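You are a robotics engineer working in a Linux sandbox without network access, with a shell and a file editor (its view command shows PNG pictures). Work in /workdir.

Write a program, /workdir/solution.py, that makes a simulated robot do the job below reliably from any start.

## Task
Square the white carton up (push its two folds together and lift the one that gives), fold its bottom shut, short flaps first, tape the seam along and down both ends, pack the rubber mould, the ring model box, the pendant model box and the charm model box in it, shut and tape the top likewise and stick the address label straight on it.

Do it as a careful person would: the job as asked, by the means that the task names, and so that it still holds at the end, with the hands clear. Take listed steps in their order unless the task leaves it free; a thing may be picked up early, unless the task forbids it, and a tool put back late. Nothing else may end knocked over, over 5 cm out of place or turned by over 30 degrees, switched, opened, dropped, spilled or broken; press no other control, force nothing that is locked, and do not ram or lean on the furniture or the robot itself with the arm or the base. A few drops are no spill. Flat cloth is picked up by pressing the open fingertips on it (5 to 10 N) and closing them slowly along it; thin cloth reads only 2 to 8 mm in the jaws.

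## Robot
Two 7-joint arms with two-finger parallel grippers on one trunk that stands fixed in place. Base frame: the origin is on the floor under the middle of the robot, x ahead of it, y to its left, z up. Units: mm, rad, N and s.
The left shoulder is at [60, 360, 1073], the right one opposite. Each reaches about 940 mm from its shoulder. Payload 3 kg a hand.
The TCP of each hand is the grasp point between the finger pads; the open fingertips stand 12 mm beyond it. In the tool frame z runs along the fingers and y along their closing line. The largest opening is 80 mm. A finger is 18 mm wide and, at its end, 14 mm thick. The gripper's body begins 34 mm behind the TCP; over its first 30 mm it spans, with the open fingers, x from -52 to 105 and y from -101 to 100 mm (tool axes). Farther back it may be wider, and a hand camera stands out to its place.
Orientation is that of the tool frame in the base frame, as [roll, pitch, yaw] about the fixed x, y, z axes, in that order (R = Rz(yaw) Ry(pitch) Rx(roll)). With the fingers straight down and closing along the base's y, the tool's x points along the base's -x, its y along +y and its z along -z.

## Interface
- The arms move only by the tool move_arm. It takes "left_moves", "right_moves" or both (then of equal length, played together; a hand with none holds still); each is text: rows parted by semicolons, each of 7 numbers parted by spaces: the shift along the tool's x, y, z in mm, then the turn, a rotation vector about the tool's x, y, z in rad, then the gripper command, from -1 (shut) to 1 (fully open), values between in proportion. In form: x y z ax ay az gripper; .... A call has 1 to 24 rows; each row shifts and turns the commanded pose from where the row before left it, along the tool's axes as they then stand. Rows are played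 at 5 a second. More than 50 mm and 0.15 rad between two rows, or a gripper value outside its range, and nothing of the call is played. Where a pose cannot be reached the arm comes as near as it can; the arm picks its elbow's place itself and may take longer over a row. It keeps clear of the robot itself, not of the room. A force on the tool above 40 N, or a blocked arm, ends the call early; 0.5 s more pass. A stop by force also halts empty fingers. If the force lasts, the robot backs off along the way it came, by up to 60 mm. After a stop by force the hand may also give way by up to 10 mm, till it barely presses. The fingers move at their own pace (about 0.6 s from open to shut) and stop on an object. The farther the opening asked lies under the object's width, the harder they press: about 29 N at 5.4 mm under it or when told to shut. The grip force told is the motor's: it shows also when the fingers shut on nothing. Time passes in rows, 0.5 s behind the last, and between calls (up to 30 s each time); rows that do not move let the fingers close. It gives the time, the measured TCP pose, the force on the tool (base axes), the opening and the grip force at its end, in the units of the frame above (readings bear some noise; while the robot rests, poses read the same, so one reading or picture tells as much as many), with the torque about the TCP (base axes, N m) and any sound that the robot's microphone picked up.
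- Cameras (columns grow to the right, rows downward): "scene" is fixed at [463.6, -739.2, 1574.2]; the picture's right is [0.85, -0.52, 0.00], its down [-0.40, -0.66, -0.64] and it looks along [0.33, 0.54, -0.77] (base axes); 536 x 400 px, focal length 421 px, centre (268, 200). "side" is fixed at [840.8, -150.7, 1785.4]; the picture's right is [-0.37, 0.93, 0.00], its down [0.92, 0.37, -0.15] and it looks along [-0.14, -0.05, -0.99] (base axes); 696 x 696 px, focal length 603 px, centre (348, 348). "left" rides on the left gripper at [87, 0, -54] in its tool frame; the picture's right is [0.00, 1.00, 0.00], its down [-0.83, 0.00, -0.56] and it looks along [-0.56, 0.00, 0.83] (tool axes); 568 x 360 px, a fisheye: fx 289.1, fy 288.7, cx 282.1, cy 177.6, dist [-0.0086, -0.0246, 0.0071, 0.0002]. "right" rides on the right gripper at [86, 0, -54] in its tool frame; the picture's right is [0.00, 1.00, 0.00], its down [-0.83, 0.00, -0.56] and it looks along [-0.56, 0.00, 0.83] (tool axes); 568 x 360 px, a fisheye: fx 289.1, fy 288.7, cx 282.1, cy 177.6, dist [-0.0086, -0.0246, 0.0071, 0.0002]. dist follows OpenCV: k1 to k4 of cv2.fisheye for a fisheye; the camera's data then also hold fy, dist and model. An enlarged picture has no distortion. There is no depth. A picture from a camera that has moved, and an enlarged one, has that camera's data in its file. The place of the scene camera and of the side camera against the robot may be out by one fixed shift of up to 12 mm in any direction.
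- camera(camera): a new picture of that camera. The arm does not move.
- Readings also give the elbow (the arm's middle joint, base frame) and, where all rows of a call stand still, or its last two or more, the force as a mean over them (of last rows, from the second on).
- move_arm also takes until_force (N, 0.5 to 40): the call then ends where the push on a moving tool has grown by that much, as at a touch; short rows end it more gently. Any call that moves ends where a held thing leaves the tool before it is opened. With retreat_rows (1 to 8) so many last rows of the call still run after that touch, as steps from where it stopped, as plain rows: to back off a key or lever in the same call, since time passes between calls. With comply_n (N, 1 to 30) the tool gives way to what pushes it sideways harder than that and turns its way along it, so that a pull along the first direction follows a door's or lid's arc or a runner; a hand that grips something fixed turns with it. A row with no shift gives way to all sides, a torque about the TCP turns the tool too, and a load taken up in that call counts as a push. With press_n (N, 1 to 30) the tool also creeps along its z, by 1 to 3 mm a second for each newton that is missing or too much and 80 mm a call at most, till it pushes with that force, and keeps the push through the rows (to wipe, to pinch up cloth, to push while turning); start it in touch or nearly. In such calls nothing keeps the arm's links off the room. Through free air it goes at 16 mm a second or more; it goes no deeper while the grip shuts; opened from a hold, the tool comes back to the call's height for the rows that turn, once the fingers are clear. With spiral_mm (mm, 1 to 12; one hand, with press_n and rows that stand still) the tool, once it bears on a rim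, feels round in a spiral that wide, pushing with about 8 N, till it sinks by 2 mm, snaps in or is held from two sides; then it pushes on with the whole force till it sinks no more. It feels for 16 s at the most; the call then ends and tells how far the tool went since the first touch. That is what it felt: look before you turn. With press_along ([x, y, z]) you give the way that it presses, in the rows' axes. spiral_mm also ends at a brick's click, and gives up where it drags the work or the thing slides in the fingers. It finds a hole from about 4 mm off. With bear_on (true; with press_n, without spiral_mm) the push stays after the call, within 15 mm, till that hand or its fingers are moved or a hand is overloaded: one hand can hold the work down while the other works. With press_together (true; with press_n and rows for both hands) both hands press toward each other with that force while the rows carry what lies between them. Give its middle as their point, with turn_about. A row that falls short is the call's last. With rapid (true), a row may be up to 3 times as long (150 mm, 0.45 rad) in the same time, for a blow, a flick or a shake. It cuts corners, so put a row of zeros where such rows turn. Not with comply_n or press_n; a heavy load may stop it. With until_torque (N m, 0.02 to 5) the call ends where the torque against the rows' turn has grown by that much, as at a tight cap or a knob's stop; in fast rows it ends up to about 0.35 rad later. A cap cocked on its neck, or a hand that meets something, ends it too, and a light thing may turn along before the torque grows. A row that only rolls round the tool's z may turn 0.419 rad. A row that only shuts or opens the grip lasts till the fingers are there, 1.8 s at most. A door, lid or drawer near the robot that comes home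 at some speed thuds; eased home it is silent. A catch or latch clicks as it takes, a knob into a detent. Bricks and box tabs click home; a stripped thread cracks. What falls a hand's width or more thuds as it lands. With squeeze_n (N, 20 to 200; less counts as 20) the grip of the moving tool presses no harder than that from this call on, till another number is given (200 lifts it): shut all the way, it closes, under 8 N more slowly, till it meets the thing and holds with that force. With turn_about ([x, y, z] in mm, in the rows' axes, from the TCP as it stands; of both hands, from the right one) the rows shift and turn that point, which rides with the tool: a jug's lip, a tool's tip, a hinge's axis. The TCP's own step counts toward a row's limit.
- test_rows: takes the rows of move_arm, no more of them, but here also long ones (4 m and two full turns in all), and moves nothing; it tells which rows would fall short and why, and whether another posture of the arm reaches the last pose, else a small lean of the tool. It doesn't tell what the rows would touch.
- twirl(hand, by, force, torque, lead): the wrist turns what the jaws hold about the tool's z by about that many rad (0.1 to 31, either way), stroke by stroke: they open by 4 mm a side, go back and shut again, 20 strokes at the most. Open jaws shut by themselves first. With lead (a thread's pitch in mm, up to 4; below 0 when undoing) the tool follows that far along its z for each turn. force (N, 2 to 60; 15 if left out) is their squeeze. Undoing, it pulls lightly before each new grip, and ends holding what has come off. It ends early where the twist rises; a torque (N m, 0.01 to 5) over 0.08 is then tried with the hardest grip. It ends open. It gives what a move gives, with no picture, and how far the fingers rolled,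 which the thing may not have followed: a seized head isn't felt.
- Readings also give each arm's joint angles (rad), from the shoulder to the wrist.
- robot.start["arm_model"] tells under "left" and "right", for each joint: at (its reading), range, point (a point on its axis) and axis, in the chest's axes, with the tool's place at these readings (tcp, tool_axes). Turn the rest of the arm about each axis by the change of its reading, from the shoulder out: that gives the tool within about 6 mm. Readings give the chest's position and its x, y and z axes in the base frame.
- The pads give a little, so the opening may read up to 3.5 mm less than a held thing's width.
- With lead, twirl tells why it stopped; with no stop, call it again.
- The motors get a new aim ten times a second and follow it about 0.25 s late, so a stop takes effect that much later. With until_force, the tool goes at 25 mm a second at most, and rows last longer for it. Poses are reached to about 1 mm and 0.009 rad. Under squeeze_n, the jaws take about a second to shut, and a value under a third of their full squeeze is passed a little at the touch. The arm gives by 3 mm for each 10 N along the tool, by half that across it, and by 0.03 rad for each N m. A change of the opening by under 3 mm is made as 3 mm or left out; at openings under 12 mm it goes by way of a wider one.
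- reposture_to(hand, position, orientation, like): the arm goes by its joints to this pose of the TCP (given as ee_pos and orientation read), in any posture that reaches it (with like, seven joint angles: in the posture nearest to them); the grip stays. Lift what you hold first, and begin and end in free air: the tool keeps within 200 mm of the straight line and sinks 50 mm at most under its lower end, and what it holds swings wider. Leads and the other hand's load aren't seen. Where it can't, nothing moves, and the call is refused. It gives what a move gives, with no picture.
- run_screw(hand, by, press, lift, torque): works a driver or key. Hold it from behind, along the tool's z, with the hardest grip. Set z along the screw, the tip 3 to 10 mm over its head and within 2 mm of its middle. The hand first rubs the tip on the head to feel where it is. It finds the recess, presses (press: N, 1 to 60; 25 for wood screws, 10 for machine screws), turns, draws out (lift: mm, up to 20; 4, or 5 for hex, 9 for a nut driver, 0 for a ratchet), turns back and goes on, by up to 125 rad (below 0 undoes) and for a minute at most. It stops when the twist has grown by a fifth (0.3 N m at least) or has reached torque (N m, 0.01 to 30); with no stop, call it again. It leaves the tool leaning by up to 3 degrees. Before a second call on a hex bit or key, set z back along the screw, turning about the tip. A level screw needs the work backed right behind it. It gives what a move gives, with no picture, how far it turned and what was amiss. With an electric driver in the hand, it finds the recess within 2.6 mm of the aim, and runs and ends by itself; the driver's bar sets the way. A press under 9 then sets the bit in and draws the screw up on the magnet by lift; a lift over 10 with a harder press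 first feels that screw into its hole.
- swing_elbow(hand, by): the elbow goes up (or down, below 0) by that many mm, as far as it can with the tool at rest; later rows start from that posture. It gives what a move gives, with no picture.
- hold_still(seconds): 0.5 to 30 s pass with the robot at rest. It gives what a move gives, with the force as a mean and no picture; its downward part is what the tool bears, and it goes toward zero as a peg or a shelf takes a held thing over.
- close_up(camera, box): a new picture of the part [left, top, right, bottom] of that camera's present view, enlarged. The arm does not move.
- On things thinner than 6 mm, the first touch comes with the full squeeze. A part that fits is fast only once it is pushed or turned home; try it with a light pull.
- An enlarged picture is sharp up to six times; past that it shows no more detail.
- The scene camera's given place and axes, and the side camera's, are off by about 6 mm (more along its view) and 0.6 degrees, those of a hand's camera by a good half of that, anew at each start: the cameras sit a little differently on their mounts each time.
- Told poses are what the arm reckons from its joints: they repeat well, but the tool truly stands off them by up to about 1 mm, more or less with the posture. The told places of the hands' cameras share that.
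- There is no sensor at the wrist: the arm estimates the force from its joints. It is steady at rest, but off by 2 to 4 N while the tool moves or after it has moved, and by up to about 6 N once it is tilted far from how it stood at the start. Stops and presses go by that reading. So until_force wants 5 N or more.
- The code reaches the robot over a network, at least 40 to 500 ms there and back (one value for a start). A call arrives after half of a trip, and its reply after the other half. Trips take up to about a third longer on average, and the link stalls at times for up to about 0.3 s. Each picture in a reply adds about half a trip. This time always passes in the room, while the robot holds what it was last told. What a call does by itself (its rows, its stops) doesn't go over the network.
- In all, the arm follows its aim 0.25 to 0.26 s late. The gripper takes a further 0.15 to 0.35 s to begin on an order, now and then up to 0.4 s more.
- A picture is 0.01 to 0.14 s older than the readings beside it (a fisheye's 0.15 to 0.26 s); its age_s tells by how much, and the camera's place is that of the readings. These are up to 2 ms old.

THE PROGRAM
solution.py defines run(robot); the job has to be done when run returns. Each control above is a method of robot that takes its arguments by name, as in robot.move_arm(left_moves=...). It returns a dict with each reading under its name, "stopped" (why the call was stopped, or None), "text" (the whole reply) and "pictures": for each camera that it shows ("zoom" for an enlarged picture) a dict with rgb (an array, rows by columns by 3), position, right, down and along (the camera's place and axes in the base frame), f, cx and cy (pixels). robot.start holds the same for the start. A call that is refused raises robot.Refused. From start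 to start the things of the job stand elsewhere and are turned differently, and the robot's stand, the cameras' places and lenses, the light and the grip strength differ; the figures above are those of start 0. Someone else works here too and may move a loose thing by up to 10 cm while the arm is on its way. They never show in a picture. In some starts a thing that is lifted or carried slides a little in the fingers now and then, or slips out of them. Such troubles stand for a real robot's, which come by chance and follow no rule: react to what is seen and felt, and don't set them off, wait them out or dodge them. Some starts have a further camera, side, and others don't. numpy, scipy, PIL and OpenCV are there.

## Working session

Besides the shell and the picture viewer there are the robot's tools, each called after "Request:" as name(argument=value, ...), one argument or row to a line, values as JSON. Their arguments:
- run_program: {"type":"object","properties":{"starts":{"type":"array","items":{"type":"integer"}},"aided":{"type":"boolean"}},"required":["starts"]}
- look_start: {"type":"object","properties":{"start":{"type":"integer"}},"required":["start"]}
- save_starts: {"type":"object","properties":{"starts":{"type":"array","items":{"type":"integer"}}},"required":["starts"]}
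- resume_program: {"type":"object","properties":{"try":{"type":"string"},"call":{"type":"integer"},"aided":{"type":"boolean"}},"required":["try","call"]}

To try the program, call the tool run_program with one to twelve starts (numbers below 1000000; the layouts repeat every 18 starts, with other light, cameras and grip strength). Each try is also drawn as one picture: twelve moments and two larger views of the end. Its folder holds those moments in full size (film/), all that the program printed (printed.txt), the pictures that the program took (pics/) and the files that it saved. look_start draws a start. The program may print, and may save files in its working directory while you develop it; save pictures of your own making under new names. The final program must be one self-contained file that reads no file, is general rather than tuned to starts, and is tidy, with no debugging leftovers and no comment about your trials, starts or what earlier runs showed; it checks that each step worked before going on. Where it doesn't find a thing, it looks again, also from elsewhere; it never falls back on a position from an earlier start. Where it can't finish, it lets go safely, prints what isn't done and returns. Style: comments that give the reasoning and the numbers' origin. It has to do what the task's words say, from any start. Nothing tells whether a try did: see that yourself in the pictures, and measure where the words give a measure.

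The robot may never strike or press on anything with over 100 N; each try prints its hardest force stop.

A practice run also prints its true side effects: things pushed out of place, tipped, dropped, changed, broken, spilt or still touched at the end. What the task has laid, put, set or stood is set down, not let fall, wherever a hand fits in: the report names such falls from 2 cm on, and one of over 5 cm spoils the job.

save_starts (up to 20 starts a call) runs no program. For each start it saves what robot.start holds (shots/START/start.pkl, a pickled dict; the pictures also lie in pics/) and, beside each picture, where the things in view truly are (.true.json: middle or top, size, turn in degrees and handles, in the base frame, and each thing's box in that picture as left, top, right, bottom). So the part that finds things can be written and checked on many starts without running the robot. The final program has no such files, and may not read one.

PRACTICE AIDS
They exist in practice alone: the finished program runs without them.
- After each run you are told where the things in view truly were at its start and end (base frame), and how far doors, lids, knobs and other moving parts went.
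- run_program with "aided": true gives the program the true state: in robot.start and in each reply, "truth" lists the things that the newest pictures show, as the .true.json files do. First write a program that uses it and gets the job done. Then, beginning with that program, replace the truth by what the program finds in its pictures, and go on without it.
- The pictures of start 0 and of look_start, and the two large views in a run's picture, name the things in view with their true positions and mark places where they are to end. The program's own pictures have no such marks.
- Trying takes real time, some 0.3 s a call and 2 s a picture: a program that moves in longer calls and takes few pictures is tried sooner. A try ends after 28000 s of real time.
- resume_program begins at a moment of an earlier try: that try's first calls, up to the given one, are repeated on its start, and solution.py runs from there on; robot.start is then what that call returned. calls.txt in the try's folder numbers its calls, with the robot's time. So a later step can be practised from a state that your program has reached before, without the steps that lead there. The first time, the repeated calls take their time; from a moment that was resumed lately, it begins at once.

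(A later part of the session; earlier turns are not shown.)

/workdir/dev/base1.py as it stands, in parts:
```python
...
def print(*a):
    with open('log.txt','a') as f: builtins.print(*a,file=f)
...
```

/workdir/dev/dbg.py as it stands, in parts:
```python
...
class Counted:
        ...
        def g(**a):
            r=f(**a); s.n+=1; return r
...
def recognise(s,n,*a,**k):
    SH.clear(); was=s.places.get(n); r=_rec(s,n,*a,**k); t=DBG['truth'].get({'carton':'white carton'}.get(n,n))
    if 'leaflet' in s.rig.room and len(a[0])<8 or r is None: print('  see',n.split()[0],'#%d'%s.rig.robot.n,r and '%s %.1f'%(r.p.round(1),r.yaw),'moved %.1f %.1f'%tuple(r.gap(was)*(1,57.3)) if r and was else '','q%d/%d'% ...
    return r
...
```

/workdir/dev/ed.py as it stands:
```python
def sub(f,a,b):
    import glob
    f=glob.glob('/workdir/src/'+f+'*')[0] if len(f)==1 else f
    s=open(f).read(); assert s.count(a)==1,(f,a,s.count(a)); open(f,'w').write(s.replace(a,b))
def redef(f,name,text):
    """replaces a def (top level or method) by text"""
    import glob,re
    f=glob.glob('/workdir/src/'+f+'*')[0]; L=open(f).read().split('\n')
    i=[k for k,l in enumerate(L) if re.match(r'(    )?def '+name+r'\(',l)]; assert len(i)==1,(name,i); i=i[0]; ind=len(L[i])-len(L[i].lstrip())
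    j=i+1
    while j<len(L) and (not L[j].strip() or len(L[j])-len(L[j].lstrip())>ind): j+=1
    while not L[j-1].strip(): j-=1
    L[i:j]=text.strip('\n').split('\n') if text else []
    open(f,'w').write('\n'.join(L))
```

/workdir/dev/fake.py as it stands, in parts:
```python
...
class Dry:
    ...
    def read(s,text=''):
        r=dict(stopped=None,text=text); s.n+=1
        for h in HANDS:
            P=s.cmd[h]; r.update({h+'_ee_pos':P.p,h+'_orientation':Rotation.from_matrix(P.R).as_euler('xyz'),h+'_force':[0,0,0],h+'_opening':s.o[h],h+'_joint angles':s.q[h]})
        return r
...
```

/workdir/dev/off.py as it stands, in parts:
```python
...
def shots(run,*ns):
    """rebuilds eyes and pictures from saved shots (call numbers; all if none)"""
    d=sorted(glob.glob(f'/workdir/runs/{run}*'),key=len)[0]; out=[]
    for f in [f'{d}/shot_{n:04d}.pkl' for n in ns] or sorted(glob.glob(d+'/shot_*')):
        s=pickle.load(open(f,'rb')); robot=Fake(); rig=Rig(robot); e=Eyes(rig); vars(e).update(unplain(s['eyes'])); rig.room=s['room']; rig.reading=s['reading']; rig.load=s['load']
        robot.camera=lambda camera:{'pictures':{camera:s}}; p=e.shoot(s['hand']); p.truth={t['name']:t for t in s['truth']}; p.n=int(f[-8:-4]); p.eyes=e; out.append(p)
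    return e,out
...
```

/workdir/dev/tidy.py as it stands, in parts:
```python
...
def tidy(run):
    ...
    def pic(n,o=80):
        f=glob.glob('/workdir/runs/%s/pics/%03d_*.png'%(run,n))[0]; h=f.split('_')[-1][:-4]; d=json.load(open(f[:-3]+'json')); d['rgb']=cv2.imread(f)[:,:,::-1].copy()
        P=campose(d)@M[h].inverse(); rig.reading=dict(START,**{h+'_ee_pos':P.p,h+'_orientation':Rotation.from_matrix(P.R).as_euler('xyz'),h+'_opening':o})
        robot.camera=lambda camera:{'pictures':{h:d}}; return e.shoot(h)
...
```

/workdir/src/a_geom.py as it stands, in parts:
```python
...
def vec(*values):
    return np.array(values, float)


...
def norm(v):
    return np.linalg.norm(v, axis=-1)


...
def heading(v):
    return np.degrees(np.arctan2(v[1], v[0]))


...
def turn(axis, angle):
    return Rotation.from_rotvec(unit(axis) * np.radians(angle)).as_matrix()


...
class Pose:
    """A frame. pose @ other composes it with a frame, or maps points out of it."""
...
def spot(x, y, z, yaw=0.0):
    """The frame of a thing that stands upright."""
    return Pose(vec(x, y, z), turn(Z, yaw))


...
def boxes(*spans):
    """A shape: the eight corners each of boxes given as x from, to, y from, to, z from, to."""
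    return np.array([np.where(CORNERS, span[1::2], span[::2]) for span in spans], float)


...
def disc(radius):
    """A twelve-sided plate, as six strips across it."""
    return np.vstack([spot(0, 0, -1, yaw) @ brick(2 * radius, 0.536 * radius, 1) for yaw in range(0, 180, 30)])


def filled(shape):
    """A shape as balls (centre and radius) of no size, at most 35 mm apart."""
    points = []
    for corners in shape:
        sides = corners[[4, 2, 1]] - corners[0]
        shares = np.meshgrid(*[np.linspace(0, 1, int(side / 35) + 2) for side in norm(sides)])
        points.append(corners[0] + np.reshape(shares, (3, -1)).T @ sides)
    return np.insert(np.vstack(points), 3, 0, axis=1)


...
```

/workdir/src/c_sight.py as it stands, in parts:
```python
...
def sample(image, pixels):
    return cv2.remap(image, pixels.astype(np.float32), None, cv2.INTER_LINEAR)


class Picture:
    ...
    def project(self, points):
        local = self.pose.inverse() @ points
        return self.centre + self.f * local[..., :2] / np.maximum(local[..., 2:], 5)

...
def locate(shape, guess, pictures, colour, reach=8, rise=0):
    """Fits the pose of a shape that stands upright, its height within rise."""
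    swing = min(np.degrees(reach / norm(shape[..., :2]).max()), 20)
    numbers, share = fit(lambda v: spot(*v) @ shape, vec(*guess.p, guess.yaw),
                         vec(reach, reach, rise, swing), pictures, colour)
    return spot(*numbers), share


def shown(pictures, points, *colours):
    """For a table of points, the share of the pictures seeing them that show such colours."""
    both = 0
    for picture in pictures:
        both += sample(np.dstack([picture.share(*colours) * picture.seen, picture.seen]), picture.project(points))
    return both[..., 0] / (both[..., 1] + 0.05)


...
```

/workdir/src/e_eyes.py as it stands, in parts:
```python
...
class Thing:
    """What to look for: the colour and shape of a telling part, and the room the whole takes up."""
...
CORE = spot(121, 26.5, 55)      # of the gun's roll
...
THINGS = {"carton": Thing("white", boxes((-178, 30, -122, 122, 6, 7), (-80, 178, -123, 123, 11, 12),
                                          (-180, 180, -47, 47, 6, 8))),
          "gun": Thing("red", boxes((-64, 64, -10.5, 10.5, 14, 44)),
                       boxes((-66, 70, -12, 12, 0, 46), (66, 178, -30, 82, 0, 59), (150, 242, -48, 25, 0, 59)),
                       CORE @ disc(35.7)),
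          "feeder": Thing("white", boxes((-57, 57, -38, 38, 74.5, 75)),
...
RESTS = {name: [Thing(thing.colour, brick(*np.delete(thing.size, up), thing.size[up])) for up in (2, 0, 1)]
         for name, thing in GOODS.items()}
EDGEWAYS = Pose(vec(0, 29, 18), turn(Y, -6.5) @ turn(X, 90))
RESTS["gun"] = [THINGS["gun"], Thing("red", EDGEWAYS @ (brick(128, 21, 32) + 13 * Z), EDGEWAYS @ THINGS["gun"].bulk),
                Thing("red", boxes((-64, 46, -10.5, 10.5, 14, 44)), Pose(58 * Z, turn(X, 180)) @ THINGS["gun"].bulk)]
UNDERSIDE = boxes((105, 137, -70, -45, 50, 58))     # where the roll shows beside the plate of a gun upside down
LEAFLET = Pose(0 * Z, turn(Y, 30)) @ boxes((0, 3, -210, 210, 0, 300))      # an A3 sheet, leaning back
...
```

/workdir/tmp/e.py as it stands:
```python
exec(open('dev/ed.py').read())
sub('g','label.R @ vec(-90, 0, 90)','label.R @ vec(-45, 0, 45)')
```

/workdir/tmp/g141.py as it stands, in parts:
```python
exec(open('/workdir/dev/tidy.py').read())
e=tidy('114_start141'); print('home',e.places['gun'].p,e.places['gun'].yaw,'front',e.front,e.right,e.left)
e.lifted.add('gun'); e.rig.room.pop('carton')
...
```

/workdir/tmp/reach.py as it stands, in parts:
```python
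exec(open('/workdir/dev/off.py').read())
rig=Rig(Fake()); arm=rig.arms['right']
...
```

```bash
cd /workdir && cut -c1-200 runs/116_start141/log.txt; ls runs/116_start141/ runs/116_start141/pics | tr '\n' ' '
```

```text
== 4 tape the bottom #338 t=603
Trouble: resumed after the drop
OOPS #338 Trouble <lambda>/tape
fail t=603 l p[ 419.8  380.3 1179.7] F[ 1.4  0.4 -0.2] o69.9 | r p[ 887.5 -378.5 1074.7] F[-0.2  0.6 -2.4] o0.0
  T v01_fail carton [644, -213, 864] y-20.0 t90 Kbf=50 fbf=51 ftf=1 lbf=88 rbf=88
  see carton #347 [ 673.4 -141.5  863.8] -20.4 moved 24.4 0.2 q91/1 sk88.5 [91. 48. 73. 52.] TRUE [ 672.5 -141.5  864. ] y-20.0 sk[88.2] Kb50 fb51 lb88 rb88 
  see gun #350 [1006.2 -509.   739.8] 138.7 moved 269.1 144.3 q86/2 
  see feeder #356 [855.5  34.9 739.8] 3.2 moved 0.6 0.2 q93/1 
  see rubber #359 [782.9 272.1 739.8] -130.1 moved 1.9 0.5 q89/1 true [782.0, 270.0, 750.0] -41.0
  see ring #362 [603.  274.  739.8] 132.9 moved 4.7 0.8 q87/1 true [602.0, 272.0, 758.0] 134.0
  see pendant #365 [820.  171.9 739.8] -61.6 moved 18.8 44.3 q89/2 true [819.0, 170.0, 755.0] 118.0
  see charm #368 [682.5 210.6 739.8] -141.0 moved 0.3 0.1 q89/1 true [681.0, 209.0, 755.0] -141.0
Trouble: the right arm cannot reach its work
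OOPS #371 Trouble <lambda>/tape/tape/retrieve_gun/right_gun/look/travel
fail t=645 l p[ 420.3  379.7 1180.4] F[0.6 1.2 1.5] o69.9 | r p[ 419.  -620.3 1180.1] F[-3.1  1.   0.4] o80.0
  T v02_fail carton [644, -213, 864] y-20.0 t90
  see carton #378 [ 673.6 -141.3  863.8] -20.2 moved 0.3 0.2 q91/1 sk88.5 [92. 48. 69. 51.] TRUE [ 672.5 -141.5  864. ] y-20.0 sk[88.2] Kb50 fb51 lb88 rb88 
  see gun #382 None  q55/13 
   hop right True d0.73 err 0.01 7.6s [-0.34  0.29 -0.02  1.45 -0.06  1.33 -0.37] [-0.23  0.95  0.11  0.72 -0.06  1.33 -0.17] 
  see feeder #389 [855.4  35.3 739.8] 3.2 moved 0.3 0.0 q93/1 
  see rubber #392 [783.2 272.1 739.8] -130.5 moved 0.3 0.3 q89/1 true [782.0, 270.0, 750.0] -41.0
  see ring #395 [603.  273.9 739.8] 133.1 moved 0.1 0.2 q87/1 true [602.0, 272.0, 758.0] 134.0
  see pendant #398 [819.9 172.1 739.8] -61.9 moved 0.3 0.3 q90/1 true [819.0, 170.0, 755.0] 118.0
  see charm #401 [682.5 210.4 739.8] -141.1 moved 0.2 0.0 q89/1 true [681.0, 209.0, 755.0] -141.0
Trouble: the right arm cannot reach its work
OOPS #403 Trouble <lambda>/tape/tape/retrieve_gun/right_gun/look/travel
fail t=690 l p[ 419.7  379.4 1180.1] F[2.  0.1 0.2] o69.9 | r p[ 420.3 -620.1 1180.1] F[-1.  -0.1 -0.7] o80.0
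  T v03_fail carton [644, -213, 864] y-20.0 t90
  see carton #410 [ 673.9 -141.4  863.8] -20.2 moved 0.4 0.0 q91/1 sk88.6 [92. 48. 68. 51.] TRUE [ 672.5 -141.5  864. ] y-20.0 sk[88.2] Kb50 fb51 lb88 rb88 
  see gun #414 None  q55/13 
   hop right True d0.72 err 0.02 7.1s [-0.35  0.29 -0.01  1.46 -0.07  1.32 -0.37] [-0.25  0.94  0.13  0.73 -0.08  1.31 -0.17] 
  see feeder #421 [855.9  35.2 739.8] 3.2 moved 0.5 0.0 q93/1 
  see rubber #424 [783.2 272.1 739.8] -130.3 moved 0.0 0.1 q89/1 true [782.0, 270.0, 750.0] -41.0
  see ring #427 [602.7 274.1 739.8] 133.1 moved 0.4 0.1 q87/1 true [602.0, 272.0, 758.0] 134.0
  see pendant #430 [819.7 171.6 739.8] -61.8 moved 0.6 0.2 q89/1 true [819.0, 170.0, 755.0] 118.0
  see charm #433 [682.6 210.5 739.8] -141.0 moved 0.1 0.1 q89/1 true [681.0, 209.0, 755.0] -141.0
Trouble: the right arm cannot reach its work
OOPS #435 Trouble <lambda>/tape/tape/retrieve_gun/right_gun/look/travel
fail t=734 l p[ 419.8  379.9 1179.9] F[2.2 0.8 1.5] o69.9 | r p[ 420.  -619.6 1180.5] F[-1.3  0.6 -0.4] o80.0
  T v04_fail carton [644, -213, 864] y-20.0 t90
ENOUGH
runs/116_start141/: calls.txt film film.png log.txt pics printed.txt shot_0347.pkl shot_0350.pkl shot_0356.pkl shot_0359.pkl shot_0362.pkl shot_0365.pkl shot_0368.pkl shot_0378.pkl shot_0382.pkl shot_0389.pkl shot_0392.pkl shot_0395.pkl shot_0398.pkl shot_0401.pkl shot_0410.pkl shot_0414.pkl shot_0421.pkl shot_0424.pkl shot_0427.pkl shot_0430.pkl shot_0433.pkl solution.py v01_fail.pkl v01_fail.png v02_fail.pkl v02_fail.png v03_fail.pkl v03_fail.png v04_fail.pkl v04_fail.png  runs/116_start141/pics: 384_scene.json 384_scene.png 385_zoom.json 385_zoom.png 392_right.json 392_right.png 395_right.json 395_right.png 401_left.json 401_left.png 404_left.json 404_left.png 407_left.json 407_left.png 411_left.json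 411_left.png 414_left.json 414_left.png 418_scene.json 418_scene.png 419_zoom.json 419_zoom.png 424_right.json 424_right.png 428_right.json 428_right.png 435_left.json 435_left.png 438_left.json 438_left.png 442_left.json 442_left.png 445_left.json 445_left.png 448_left.json 448_left.png 451_scene.json 451_scene.png 452_zoom.json 452_zoom.png 457_right.json 457_right.png 461_right.json 461_right.png 468_left.json 468_left.png 471_left.json 471_left.png 474_left.json 474_left.png 478_left.json 478_left.png 481_left.json 481_left.png 484_scene.json 484_scene.png 485_zoom.json 485_zoom.png 
```

View /workdir/runs/116_start141/film.png

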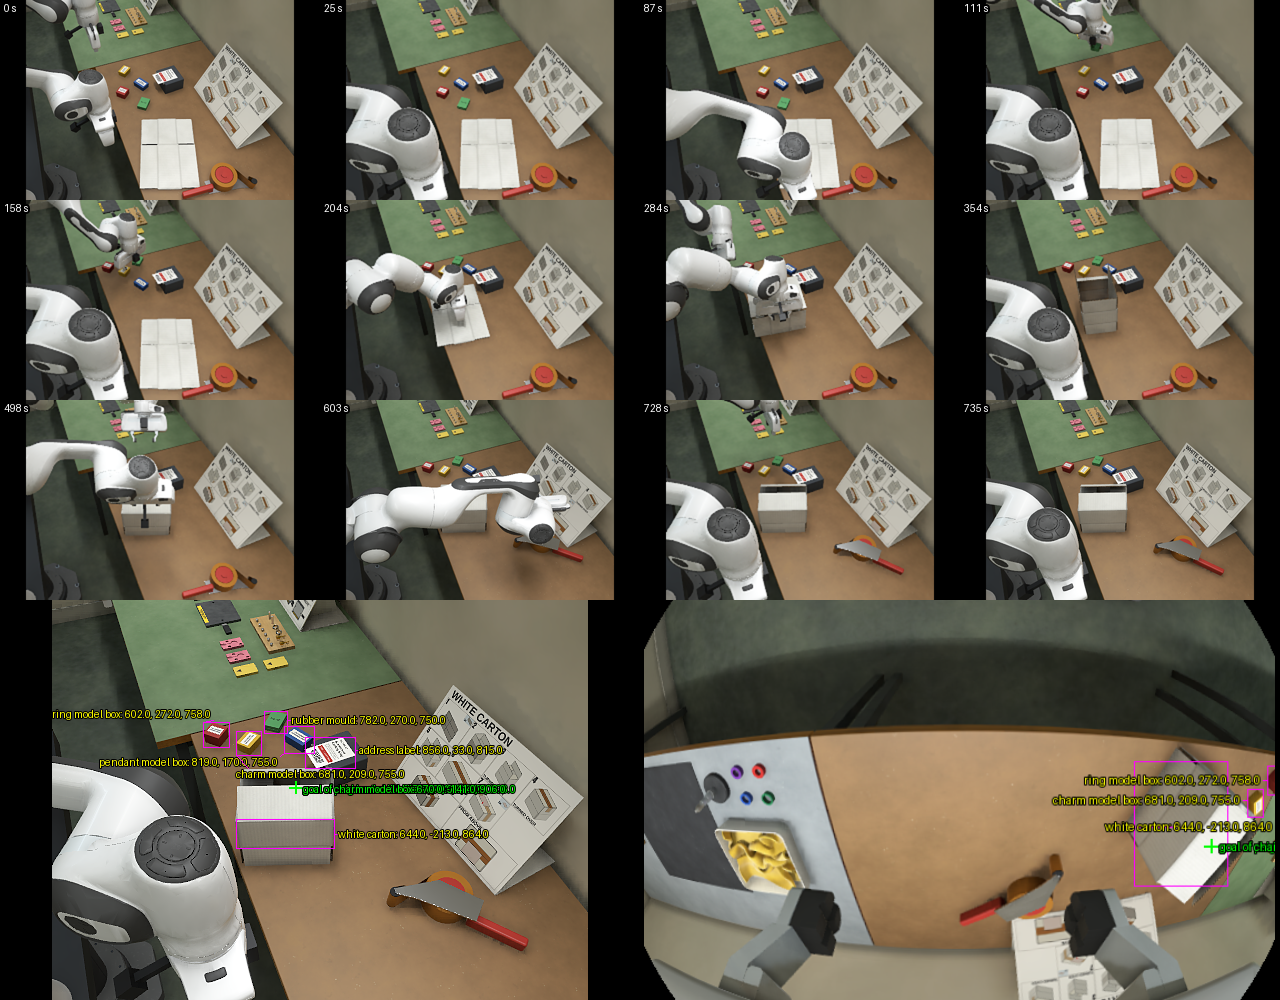

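```bash
cd /workdir && python3 - <<'E'
import pickle,cv2,numpy as np
ims=[pickle.load(open(f'runs/116_start141/shot_{n:04d}.pkl','rb'))['rgb'][::-1,::-1,::-1] for n in (350,382)]
cv2.imwrite('tmp/m.png',cv2.resize(np.hstack(ims),None,fx=1.4,fy=1.4))
E
cat src/c_sight.py | sed -n 95,230p; sed -n 30,80p dev/off.py
```

```text
            drop = sample(image, line - 1.3 * normal) - sample(image, line + 1.3 * normal)
            strength = np.maximum(drop, 0) if colour else 1 - np.exp(-(norm(drop) / 0.12) ** 2)
            strength *= sample(cv2.erode(self.seen, np.ones((7, 7))), line)
        return used, (normal * scale)[:, 0], strength


def rim(shape):
    """Points every 5 mm along a shape's edges, the directions of the edges there, and their boxes."""
    start, end = shape[:, EDGES].reshape(-1, 2, 3).transpose(1, 0, 2)
    count = norm(end - start).round() // 5
    edge, step = np.nonzero(np.arange(count.max()) < count[:, None])
    way = (end - start)[edge]
    return start[edge] + way * ((step + 0.5) / count[edge])[:, None], unit(way), edge // len(EDGES)


def screened(points, owners, eye, shape):
    """Which points of a shape's rim lie behind one of its boxes, or where another joins on."""
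    hidden = np.zeros(len(points), bool)
    for k, corners in enumerate(shape):
        sides = corners[[4, 2, 1]] - corners[0]
        start, way = np.array([points - corners[0], unit(eye - points)]) @ np.linalg.inv(sides)
        grown = np.where(owners == k, -0.05, 0.3)[:, None] / norm(sides)
        cuts = np.sort(np.array([-grown - start, 1 + grown - start]) / (way + 1e-9), axis=0)
        hidden |= cuts[1].min(1) > np.maximum(cuts[0].max(1), 0)
    return hidden


def climb(changes, slopes, offsets, strength, blurs):
    """Moves several sets of changes uphill in edge strength; gives the one that ends highest.

    A change shifts each point across its edge by offsets + change @ slopes. The points are
    drawn to the edges near them, as far as the blur reaches; those with none near don't count.
    """
    steps = np.arange(strength.shape[1])
    for blur in blurs:
        soft = gaussian_filter1d(np.dstack([strength, strength * steps]), blur, axis=1, mode="constant")
        floor = 0.2 / (1 + blur)
        for _ in range(6):
            across = offsets + changes @ slopes
            mass, moment = sample(soft, np.dstack([across, np.indices(across.shape)[1]])).transpose(2, 0, 1)
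            square = (slopes * (mass / (mass + floor))[:, None]) @ slopes.T + blur ** 2 * np.eye(len(slopes))
            pull = ((moment - mass * offsets) / (mass + floor)) @ slopes.T
            changes = np.linalg.solve(square, pull[..., None])[..., 0]
    return changes[np.argmax(np.log(mass + floor).sum(1) - norm(changes) ** 2 / 2)]


def fit(model, guess, spread, pictures, colour=None):
    """Varies the numbers of model(numbers), a shape, till its edges lie on those in the pictures.

    spread tells how far each number may be off; the first is a length. Gives the numbers and
    the share of the edges that fit.
    """
    rng, change = np.random.default_rng(0), np.zeros(len(guess))
    for width, tries in ((1, 60), (0.6, 30), (0.2, 6), (0, 1)):
        numbers, reach = guess + change * spread, int(4 * width * spread[0]) + 6
        shape = model(numbers)
        points, ways, _ = rim(shape)
        varied = np.array([rim(model(numbers + 0.01 * step))[0] for step in np.diag(spread)])
        used, normals, strength = zip(*[picture.edges(shape, colour, reach) for picture in pictures])
        slopes = np.hstack([((picture.project(varied[:, u]) - picture.project(points[u])) * n).sum(-1) / 0.01
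                            for picture, u, n in zip(pictures, used, normals)])
        strength = np.vstack(strength)
        if len(strength) < 8:
            return guess, 0
        few = slice(None, None, len(strength) * tries // 20000 + 1)
        change = climb(change + width * rng.normal(size=(tries, len(guess))), slopes[:, few],
                       (reach - change @ slopes)[few], strength[few], np.geomspace(1 + width * spread[0] / 2, 1, 4))
    # A shape that is off lengthwise still fits along its sides, so its ends count separately.
    sides = np.abs(np.vstack([ways[u] for u in used]) @ unit(shape[0, 4] - shape[0, 0])) > 0.7
    fits = strength[:, reach - 2:reach + 3].max(1) > 0.35
    return guess + change * spread, min(fits[part].sum() / (part.sum() + 3) for part in (sides, ~sides))


def best_fit(fits, least):
    """The first of some fits that is plainly right, else the best if it reaches that share."""
    best = None
    plain = least + 0.2
    for found, share in fits:
        if share > least:
            best, least = found, share
        if share > plain:
            break
    return best


def locate(shape, guess, pictures, colour, reach=8, rise=0):
    """Fits the pose of a shape that stands upright, its height within rise."""
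    swing = min(np.degrees(reach / norm(shape[..., :2]).max()), 20)
    numbers, share = fit(lambda v: spot(*v) @ shape, vec(*guess.p, guess.yaw),
                         vec(reach, reach, rise, swing), pictures, colour)
    return spot(*numbers), share


def shown(pictures, points, *colours):
    """For a table of points, the share of the pictures seeing them that show such colours."""
    both = 0
    for picture in pictures:
        both += sample(np.dstack([picture.share(*colours) * picture.seen, picture.seen]), picture.project(points))
    return both[..., 0] / (both[..., 1] + 0.05)


def stretch(counts, share):
    """First and last index of the run of counts that most exceeds a share of their greatest."""
    total = np.append(0, np.cumsum(counts - share * counts.max()))
    end = np.argmax(total - np.minimum.accumulate(total))
    return [total[:end].argmin(), end - 1]


def search(shape, pictures, colour, z, taken):
    """The poses at which a shape's top best covers a colour, with bench or floor round it.

    White amid the colour counts too, as the boxes bear labels. A thing's sides show in some
    pictures only, which squaring the shares plays down. Nothing is sought within the shape taken.
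    """
    half, cells = np.ptp(shape, (0, 1))[:2] / 2, plan(z + shape[..., 2].max(), 2)
    amid = cv2.morphologyEx(shown(pictures, cells, colour), cv2.MORPH_CLOSE, np.ones((17, 17)))
    inner = amid * shown(pictures, cells, *{colour, "white"}) * (distances(cells, taken) > 0)
    outer = shown(pictures, cells, "bench", "dark")
    count = int((norm(half) + 20) / CELL / 2)
    grid = 2 * CELL * np.dstack(np.mgrid[-count:count + 1, -count:count + 1])
    scores = []
    for yaw in range(0, 180, 6):
        beyond = (np.abs(grid @ turn(Z, yaw)[:2, :2]) - half).max(-1)
        top, ring = beyond < 0, np.abs(beyond - 10) < 5
        scores.append(cv2.filter2D(inner, -1, top / top.sum()) * cv2.filter2D(outer, -1, ring / ring.sum()))
    best, yaws = np.max(scores, axis=0), 6 * np.argmax(scores, axis=0)
    for _ in range(4):
        cell = np.unravel_index(best.argmax(), best.shape)
        yield spot(*cells[cell][:2], z, yaws[cell])
        best[norm(cells - cells[cell]) < 20] = 0


def details_in(picture, z):
    """The lines of sight to a picture's 1500 plainest details, and what these look like.

    They are found in a plan at a rough bench height z, where they look alike from all sides;
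    eyes.look_round=look_round; rig.park=rig.shift=lambda *a,**k:0; rig.travel=lambda h,*p:p[0]; rig.touch=lambda *a:Pose(vec(0,0,752.5))
    eyes.survey(); return eyes,T
def drawroom(room,extra=(),name=''):
    im=np.full((330,480,3),255,np.uint8); px=lambda P:np.int32(np.stack([(520-P[...,1])/2.9,(1200-P[...,0])/2.9],-1))
    for n,sh in room.items():
        for c in sh: cv2.fillConvexPoly(im,cv2.convexHull(px(c)),{'bench':(170,200,230),'neighbours':(220,220,220),'carton':(255,255,255),'leaflet':(150,150,150),'feeder':(0,0,0)}.get(n) or PAL[THINGS[n].colour])
    for sh,col in extra:
        for c in sh: cv2.polylines(im,[cv2.convexHull(px(c))],True,col)
    cv2.putText(im,str(name),(3,20),0,.7,(0,0,255),2); return im
def grid(ims,n):
    ims=list(ims)+[0*ims[0]]*(-len(ims)%n); cv2.imwrite('/workdir/tmp/m.png',np.vstack([np.hstack(ims[i:i+n]) for i in range(0,len(ims),n)]))
def overlay(p,shapes,im=None):
    im=p.rgb[:,:,::-1].copy() if im is None else im; im=np.uint8(im*(0.5+0.5*p.seen[...,None]))
    for sh in shapes: cv2.drawContours(im,cv2.findContours(np.uint8(p.outline(sh)),cv2.RETR_EXTERNAL,1)[0],-1,(255,0,255))
    return im[::-1,::-1]
def world(s):
    d=pickle.load(open(f'/workdir/tmp/rooms/{s}.pkl','rb')); rig=Rig(Fake()); e=Eyes(rig); rig.room=d['room']; e.places={n:Pose(*v) for n,v in d['places'].items()}; e.front,e.right,e.left=d['edges']; e.top=740
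    return rig,e,Planner(rig,e)
def unplain(o):
    if isinstance(o,tuple) and len(o)==3 and isinstance(o[0],str) and o[0]=='@G': return Thing(*o[1])
    if isinstance(o,tuple) and len(o)==3 and isinstance(o[0],str) and o[0]=='@P': return Pose(o[1],o[2])
    if isinstance(o,tuple) and len(o)==3 and isinstance(o[0],str): return [OPEN,SHUT,ERECTING,FLIPPING,FILLING,ADDRESSING,*SEALING][o[1]] if o[0]=='@C' else tuple(unplain(o[1]))
    if isinstance(o,dict): return {k:unplain(v) for k,v in o.items()}
    if isinstance(o,list): return [unplain(v) for v in o]
    return o
def shots(run,*ns):
    """rebuilds eyes and pictures from saved shots (call numbers; all if none)"""
    d=sorted(glob.glob(f'/workdir/runs/{run}*'),key=len)[0]; out=[]
    for f in [f'{d}/shot_{n:04d}.pkl' for n in ns] or sorted(glob.glob(d+'/shot_*')):
        s=pickle.load(open(f,'rb')); robot=Fake(); rig=Rig(robot); e=Eyes(rig); vars(e).update(unplain(s['eyes'])); rig.room=s['room']; rig.reading=s['reading']; rig.load=s['load']
        robot.camera=lambda camera:{'pictures':{camera:s}}; p=e.shoot(s['hand']); p.truth={t['name']:t for t in s['truth']}; p.n=int(f[-8:-4]); p.eyes=e; out.append(p)
    return e,out
def half(im,k=.6): return cv2.resize(im,None,fx=k,fy=k,interpolation=cv2.INTER_AREA)
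def marks(p,shape,colour=None,im=None,k=1,crop=True):
    im=np.uint8(255*(p.rgb[:,:,::-1]/255.)**.7*(0.5+0.5*p.seen[...,None])); u,n,st=p.edges(shape,colour,2); q=p.project(rim(shape)[0][u])
    im=cv2.resize(im,None,fx=2,fy=2)
    for a,ok in zip(q,st.max(1)>.35): cv2.circle(im,tuple(np.int32(2*a+1)),1,(0,255,0) if ok else (0,0,255),-1)
    if len(q):
        c=(q.min(0)+q.max(0)); r=np.ptp(q,axis=0).max()+40; im=cv2.getRectSubPix(im,(int(2*r),int(2*r)),tuple(map(float,c)))
    return cv2.resize(im[::-1,::-1],(int(400*k),)*2,interpolation=cv2.INTER_AREA)
def truestate(T,near):
    """true centre, yaw, skew, flap angles by name"""
    W={n.split()[2]:t for n,t in T.items() if n.endswith(' wall')}
    if 'white carton' in T: W['front']=T['white carton']
    c=[(vec(*W[a]['centre'])+W[b]['centre'])/2 for a,b in (('left','right'),('front','back')) if a in W and b in W]
    return (np.mean(c,0).round(1) if c else None),T.get('white carton',{}).get('yaw'),[t['now'] for n,t in W.items() if n in('left','right')][:1],{''.join(w[0] for w in n.replace('back','K').split()[2:4]):round(t['now']) for n,t in T.items() if n.endswith('flap') and abs(t['now'])>.9}
_fit=fit; SH=[]
def fit(*a):
    r=_fit(*a); SH.append(int(100*r[1])); return r
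def resurvey(run,first=0):
    d=sorted(glob.glob(f'/workdir/runs/{run}*'),key=len)[0]; D=[pickle.load(open(f,'rb')) for f in sorted(glob.glob(d+'/shot_*'))[first:first+8]]
```

View /workdir/tmp/m.png

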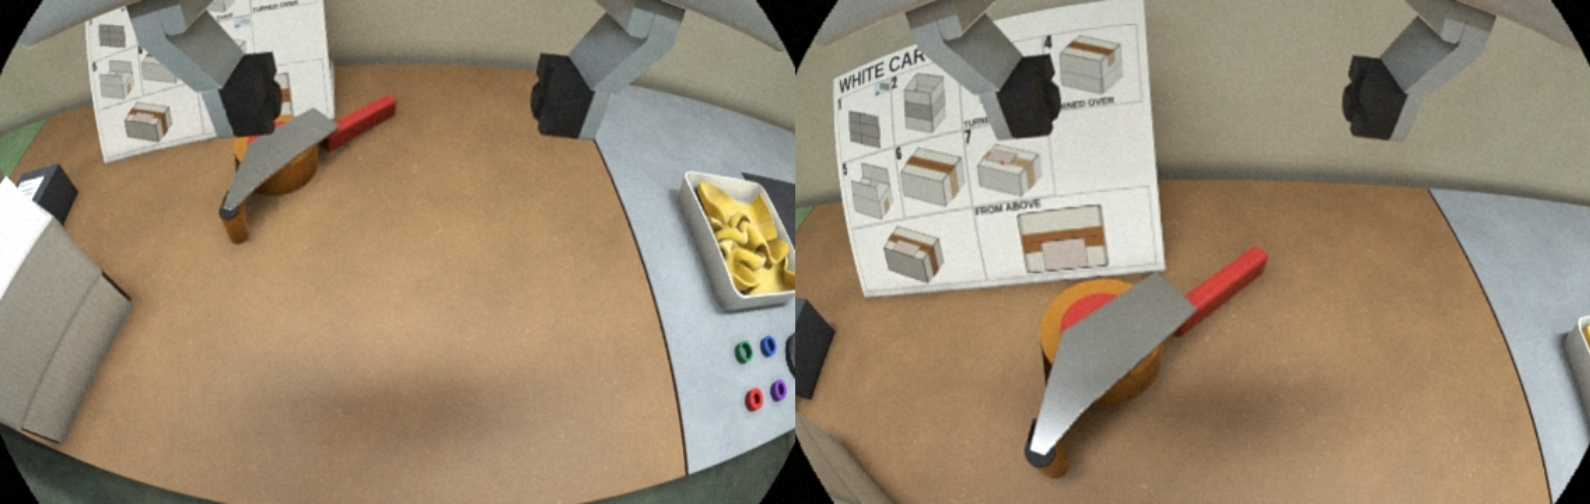

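```bash
cd /workdir && sed -n 1,96p src/c_sight.py; cat > tmp/plate.py <<'E'
exec(open('/workdir/dev/off.py').read())
e,P=shots('116_start141',350,382)
p=P[1]; g=spot(1006.2,-509,739.8,138.7)
pts=np.dstack(np.mgrid[-90:270:.5,-110:70:.5]); pts=np.insert(pts,2,58,axis=2)
im=sample(p.rgb.astype(np.float32),p.project(g@pts)).astype(np.uint8)[...,::-1].copy()
for x in range(-80,270,20): cv2.line(im,(0,2*(x+90)),(8,2*(x+90)),(0,255,0)); cv2.putText(im,str(x),(10,2*(x+90)+4),0,.4,(0,255,0))
for y in range(-100,70,20): cv2.line(im,(2*(y+110),0),(2*(y+110),720),(0,160,0)); cv2.putText(im,str(y),(2*(y+110)-10,12),0,.4,(0,255,0))
cv2.imwrite('tmp/m.png',im)
E
python3 tmp/plate.py
```

```text
# ---------------------------------------------------------------- sight

CELL = 1.25     # mm a cell of the plan, about a pixel of a hand camera at working distance
PLAN = np.dstack(np.mgrid[200:1200:CELL, -950:650:CELL])    # all that the hands can reach

# Colours as log(red / green) and log(blue / green), less the same of the bench top,
# which takes out each camera's exposure and colour cast.
HUES = {"bench": (0, 0), "grey": (-0.26, 0.32), "green": (-0.75, -0.11), "red": (0.6, 0.23),
        "blue": (-0.57, 0.76), "amber": (0.04, -0.5)}


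def plan(z, stride=1):
    return np.insert(PLAN[::stride, ::stride], 2, z, axis=2)


def sample(image, pixels):
    return cv2.remap(image, pixels.astype(np.float32), None, cv2.INTER_LINEAR)


class Picture:
    """A hand camera's picture without distortion; seen marks what the robot doesn't hide."""

    def __init__(self, data, hand):
        self.hand = hand
        self.told = Pose(data["position"], np.column_stack([data[k] for k in ("right", "down", "along")]))
        self.pose, self.f = self.told, data["f"]
        self.rgb, self.centre = data["rgb"], vec(data["cx"], data["cy"])
        self.seen = np.ones(self.rgb.shape[:2], np.float32)
        if data.get("model") == "fisheye":
            self.centre = vec(420, 280)
            lens = np.array([[self.f, 0, data["cx"]], [0, data["fy"], data["cy"]], Z])
            plain = np.array([[self.f, 0, 420], [0, self.f, 280], Z])
            pixels = np.dstack(cv2.fisheye.initUndistortRectifyMap(
                lens, vec(*data["dist"]), np.eye(3), plain, (840, 560), cv2.CV_32FC1))
            self.rgb, self.seen = sample(self.rgb, pixels), sample(self.seen, pixels)

    def project(self, points):
        local = self.pose.inverse() @ points
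        return self.centre + self.f * local[..., :2] / np.maximum(local[..., 2:], 5)

    def outline(self, shape):
        image = np.zeros(self.seen.shape, np.float32)
        for corners in self.project(shape):
            cv2.fillConvexPoly(image, cv2.convexHull(np.int32(corners * 16)), 1, shift=4)
        return image

    def hide(self, shape):
        self.seen = self.seen * (1 - self.outline(shape))

    def without(self, shape):
        """A copy that leaves out what lies in line with a shape."""
        rest = copy(self)
        rest.hide(shape)
        return rest

    def sort_colours(self, bench):
        """Shares each pixel out among the colours; grey is white where it outshines the bench."""
        light = np.log((cv2.GaussianBlur(np.float32(self.rgb), (0, 0), 0.6) + 2) / np.float32(bench + 2))
        hue = light[..., ::2] - light[..., 1:2]
        self.shade = cv2.GaussianBlur(np.dstack([light[..., 1], 1.5 * hue]), (0, 0), 0.7)
        shares = softmax([-30 * ((hue - np.float32(h)) ** 2).sum(-1) for h in HUES.values()], axis=0)
        colours = dict(zip(HUES, shares))
        # A blurred border passes through other hues on its way to the bench's.
        for name in ("green", "red", "blue", "amber"):
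            colours[name] = np.minimum(cv2.dilate(colours[name], np.ones((5, 5))), 1 - shares[0])
        colours["white"] = colours["grey"] * expit(15 * light[..., 1])
        colours["dark"] = colours.pop("grey") - colours["white"]
        self.colours = {name: np.uint8(255 * share + 0.5) for name, share in colours.items()}

    def share(self, *colours):
        return sum(np.float32(self.colours[name]) for name in colours) / 255

    def edges(self, shape, colour, reach):
        """How much the picture shows of an edge at each mm across the visible edges of a shape.

        With a colour, only the outline counts, and only where that colour ends. Gives which
        points of the rim were used, their normals (in mm a pixel) and the strengths.
        """
        points, ways, owners = rim(shape)
        pixels = self.project(points)[:, None]
        normal = unit(self.project(points + ways)[:, None] - pixels)[..., ::-1] * (1, -1)
        used = sample(cv2.erode(self.seen, np.ones((9, 9))), pixels)[:, 0] > 0.99
        if colour:
            inside = self.outline(shape)
            sense = sample(inside, pixels - 2.5 * normal) - sample(inside, pixels + 2.5 * normal)
            used &= np.abs(sense[:, 0]) > 0.9
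            normal = normal * np.sign(sense)[..., None]
        used &= ~screened(points, owners, self.pose.p, shape)
        pixels, normal = pixels[used], normal[used]
        scale = norm(points[used] - self.pose.p)[:, None, None] / self.f
        line = pixels + np.arange(-reach, reach + 1)[:, None] * normal / scale
        strength = np.zeros(line.shape[:2])
        if used.any():
            image = self.share(colour) if colour else self.shade
            drop = sample(image, line - 1.3 * normal) - sample(image, line + 1.3 * normal)
            strength = np.maximum(drop, 0) if colour else 1 - np.exp(-(norm(drop) / 0.12) ** 2)
```

View /workdir/tmp/m.png

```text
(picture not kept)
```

```bash
cd /workdir && cat > tmp/plate.py <<'E'
exec(open('/workdir/dev/tidy.py').read())
e=tidy('114_start141'); out=[]
for n,g0 in ((418,spot(1015,-525,740,134)),(463,spot(1008,-550,740,131))):
    p=e.pic(n); g,sh=locate(RESTS['gun'][2].shape,g0,[p],'red',20); print(g.p,g.yaw,sh)
    pts=np.dstack(np.mgrid[-90:270:.5,-110:70:.5]); pts=np.insert(pts,2,58,axis=2)
    im=sample(p.rgb.astype(np.float32),p.project(g@pts)).astype(np.uint8)[...,::-1].copy()
    for x in range(-80,270,20): cv2.line(im,(0,2*(x+90)),(360,2*(x+90)),(0,160,0)); cv2.putText(im,str(x),(10,2*(x+90)+4),0,.4,(0,255,0))
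    for y in range(-100,70,20): cv2.line(im,(2*(y+110),0),(2*(y+110),720),(0,160,0)); cv2.putText(im,str(y),(2*(y+110)-10,12),0,.4,(0,255,0))
    cv2.circle(im,(int(2*(110-26.5)),2*(121+90)),107,(255,0,0)); cv2.circle(im,(2*(110+33),int(2*(228.5+90))),24,(255,0,0))
    out.append(im)
cv2.imwrite('tmp/m.png',cv2.resize(np.hstack(out),None,fx=1.4,fy=1.4))
E
python3 tmp/plate.py
```

```text
[1018.35 -520.14  740.  ] 134.62128452665402 0.35714285714285715
[ 996.11 -532.19  740.  ] 124.54152829506751 0.34782608695652173
```

View /workdir/tmp/m.png

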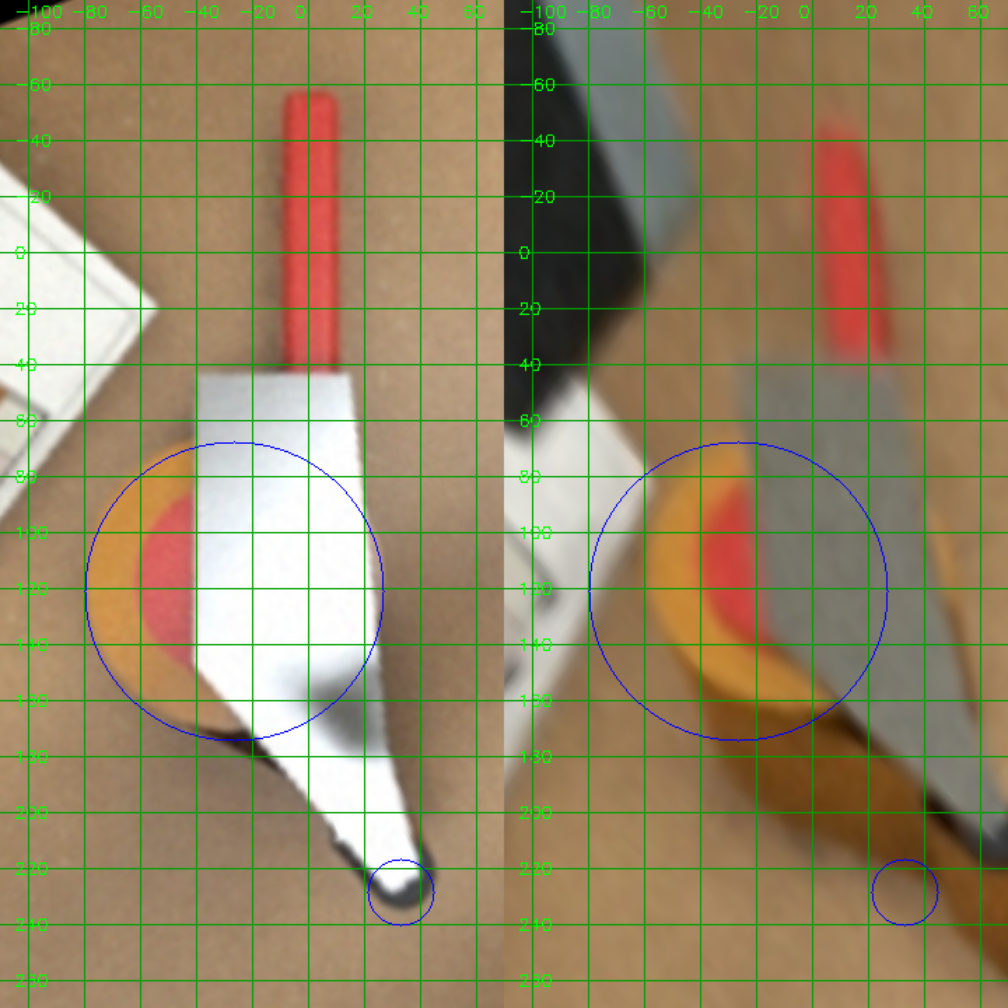

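```bash
cd /workdir && python3 - <<'E'
exec(open('dev/ed.py').read())
sub('a','''def filled(shape):''','''def wire(z, *corners):
    """A level line through some corners (x, y), as boxes of next to no width."""
    return np.vstack([spot(*a, z, heading(b - a)) @ boxes((0, norm(b - a), 0, 0.4, 0, 0.4))
                      for a, b in zip(vec(*corners), vec(*corners[1:]))])


def filled(shape):''')
sub('e','''                Thing("red", boxes((-64, 46, -10.5, 10.5, 14, 44)), Pose(58 * Z, turn(X, 180)) @ THINGS["gun"].bulk)]
''','''                Thing("red", boxes((-64, 46, -10.5, 10.5, 14, 44)), Pose(58 * Z, turn(X, 180)) @ THINGS["gun"].bulk,
                      PLATE)]
''')
sub('e','''RESTS["gun"] = [''','''PLATE = wire(58, (230, 28), (150, -41), (46, -40), (46, 15), (168, 27), (226, 40))      # on top when upside down
RESTS["gun"] = [''')
E
cat > tmp/g141.py <<'E'
exec(open('/workdir/dev/tidy.py').read())
e,P=shots('116_start141',350,382)
for p in P:
    SH.clear(); g=p.eyes.recognise('gun',[p]); print(p.n,g and (g.p.round(),round(g.yaw,1),RESTS['gun'].index(p.eyes.things['gun']),SH))
e0=P[1].eyes
e=tidy('114_start141'); e.lifted.add('gun'); e.rig.room.update({k:v for k,v in e0.rig.room.items() if k!='gun'})
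for n in (388,391,418,426,453,456,463,489,496,501,527,533,538,542,569,574,579,584,610,616,621,625,652,657):
    SH.clear(); p=e.pic(n); g=e.recognise('gun',[p])
    print(n,g and (g.p.round(),round(g.yaw),RESTS['gun'].index(e.things['gun']),shown([p],g@UNDERSIDE,'red','amber').mean().round(2),shown([p],g@CORE@disc(25),'red').mean().round(2)),SH,flush=True)
E
timeout 550 python3 tmp/g141.py
```

```text
350 (array([1006., -509.,  740.]), np.float64(138.7), 0, [0, 86])
382 (array([1014., -529.,  740.]), np.float64(133.7), 2, [48, 47, 50, 55, 38, 30, 34, 17, 30, 84])
388 (array([ 952., -396.,  740.]), 40, 2, np.float32(0.0), np.float32(0.0)) [0, 32, 44, 14, 43, 1, 1, 7, 7, 41, 11, 62, 40]
391 (array([1006., -505.,  740.]), 136, 0, np.float32(0.04), np.float32(0.0)) [34, 88]
418 (array([1020., -523.,  740.]), 134, 2, np.float32(0.89), np.float32(0.0)) [23, 43, 30, 43, 26, 37, 33, 16, 14, 81]
426 None [48, 19, 30, 34, 5, 0, 0, 0, 0, 34, 31, 18, 41]
453 (array([1008., -541.,  740.]), 132, 2, np.float32(0.34), np.float32(0.0)) [70, 43, 43, 31, 31, 39, 39, 17, 17, 70, 70, 70, 26]
456 (array([1008., -543.,  740.]), 132, 2, np.float32(0.76), np.float32(0.0)) [94]
463 (array([ 997., -547.,  740.]), 131, 2, np.float32(1.16), np.float32(0.0)) [67, 25, 45, 22, 50, 28, 27, 21, 45, 68, 69, 65, 63]
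489 (array([ 998., -559.,  740.]), 130, 2, np.float32(0.78), np.float32(0.0)) [80, 44, 16, 27, 36, 39, 17, 39, 17, 80, 80, 80, 81]
496 (array([ 984., -563.,  740.]), 128, 2, np.float32(1.12), np.float32(0.0)) [70, 26, 27, 36, 27, 32, 32, 25, 7, 72, 75, 74, 73]
501 (array([ 989., -565.,  740.]), 128, 2, np.float32(0.8), np.float32(0.0)) [81]
527 (array([ 981., -580.,  740.]), 127, 2, np.float32(0.37), np.float32(0.0)) [84]
533 (array([ 975., -583.,  740.]), 126, 2, np.float32(1.02), np.float32(0.0)) [84]
538 (array([ 969., -583.,  740.]), 125, 2, np.float32(1.15), np.float32(0.0)) [74, 27, 29, 54, 27, 24, 17, 25, 40, 74, 72, 75, 74]
542 (array([ 971., -588.,  740.]), 125, 2, np.float32(0.78), np.float32(0.0)) [80, 32, 30, 33, 30, 20, 34, 25, 8, 80, 80, 80, 26]
569 (array([ 963., -601.,  740.]), 124, 2, np.float32(0.07), np.float32(0.0)) [77, 36, 35, 24, 18, 26, 30, 18, 30, 77, 77, 78, 19]
574 (array([ 955., -604.,  740.]), 123, 2, np.float32(0.89), np.float32(0.0)) [86]
579 (array([ 949., -603.,  740.]), 122, 2, np.float32(1.14), np.float32(0.0)) [76, 22, 28, 51, 31, 25, 29, 17, 37, 79, 78, 75, 76]
584 (array([ 953., -609.,  740.]), 122, 2, np.float32(0.8), np.float32(0.0)) [79, 37, 26, 34, 30, 33, 33, 25, 15, 81]
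610 (array([ 945., -619.,  740.]), 121, 2, np.float32(0.07), np.float32(0.0)) [77, 33, 36, 33, 27, 20, 32, 8, 33, 78, 78, 78, 24]
616 (array([ 937., -624.,  740.]), 120, 2, np.float32(0.9), np.float32(0.0)) [81]
621 (array([ 931., -623.,  740.]), 118, 2, np.float32(1.12), np.float32(0.0)) [74, 22, 30, 37, 53, 36, 16, 24, 14, 75, 75, 76, 76]
625 (array([ 933., -628.,  740.]), 119, 2, np.float32(0.82), np.float32(0.0)) [76, 34, 31, 39, 31, 30, 33, 28, 33, 76, 76, 76, 29]
652 (array([ 922., -640.,  740.]), 118, 2, np.float32(0.03), np.float32(0.0)) [77, 33, 33, 29, 18, 25, 8, 32, 8, 77, 77, 78, 22]
657 (array([ 916., -643.,  740.]), 117, 2, np.float32(0.82), np.float32(0.0)) [84]
```

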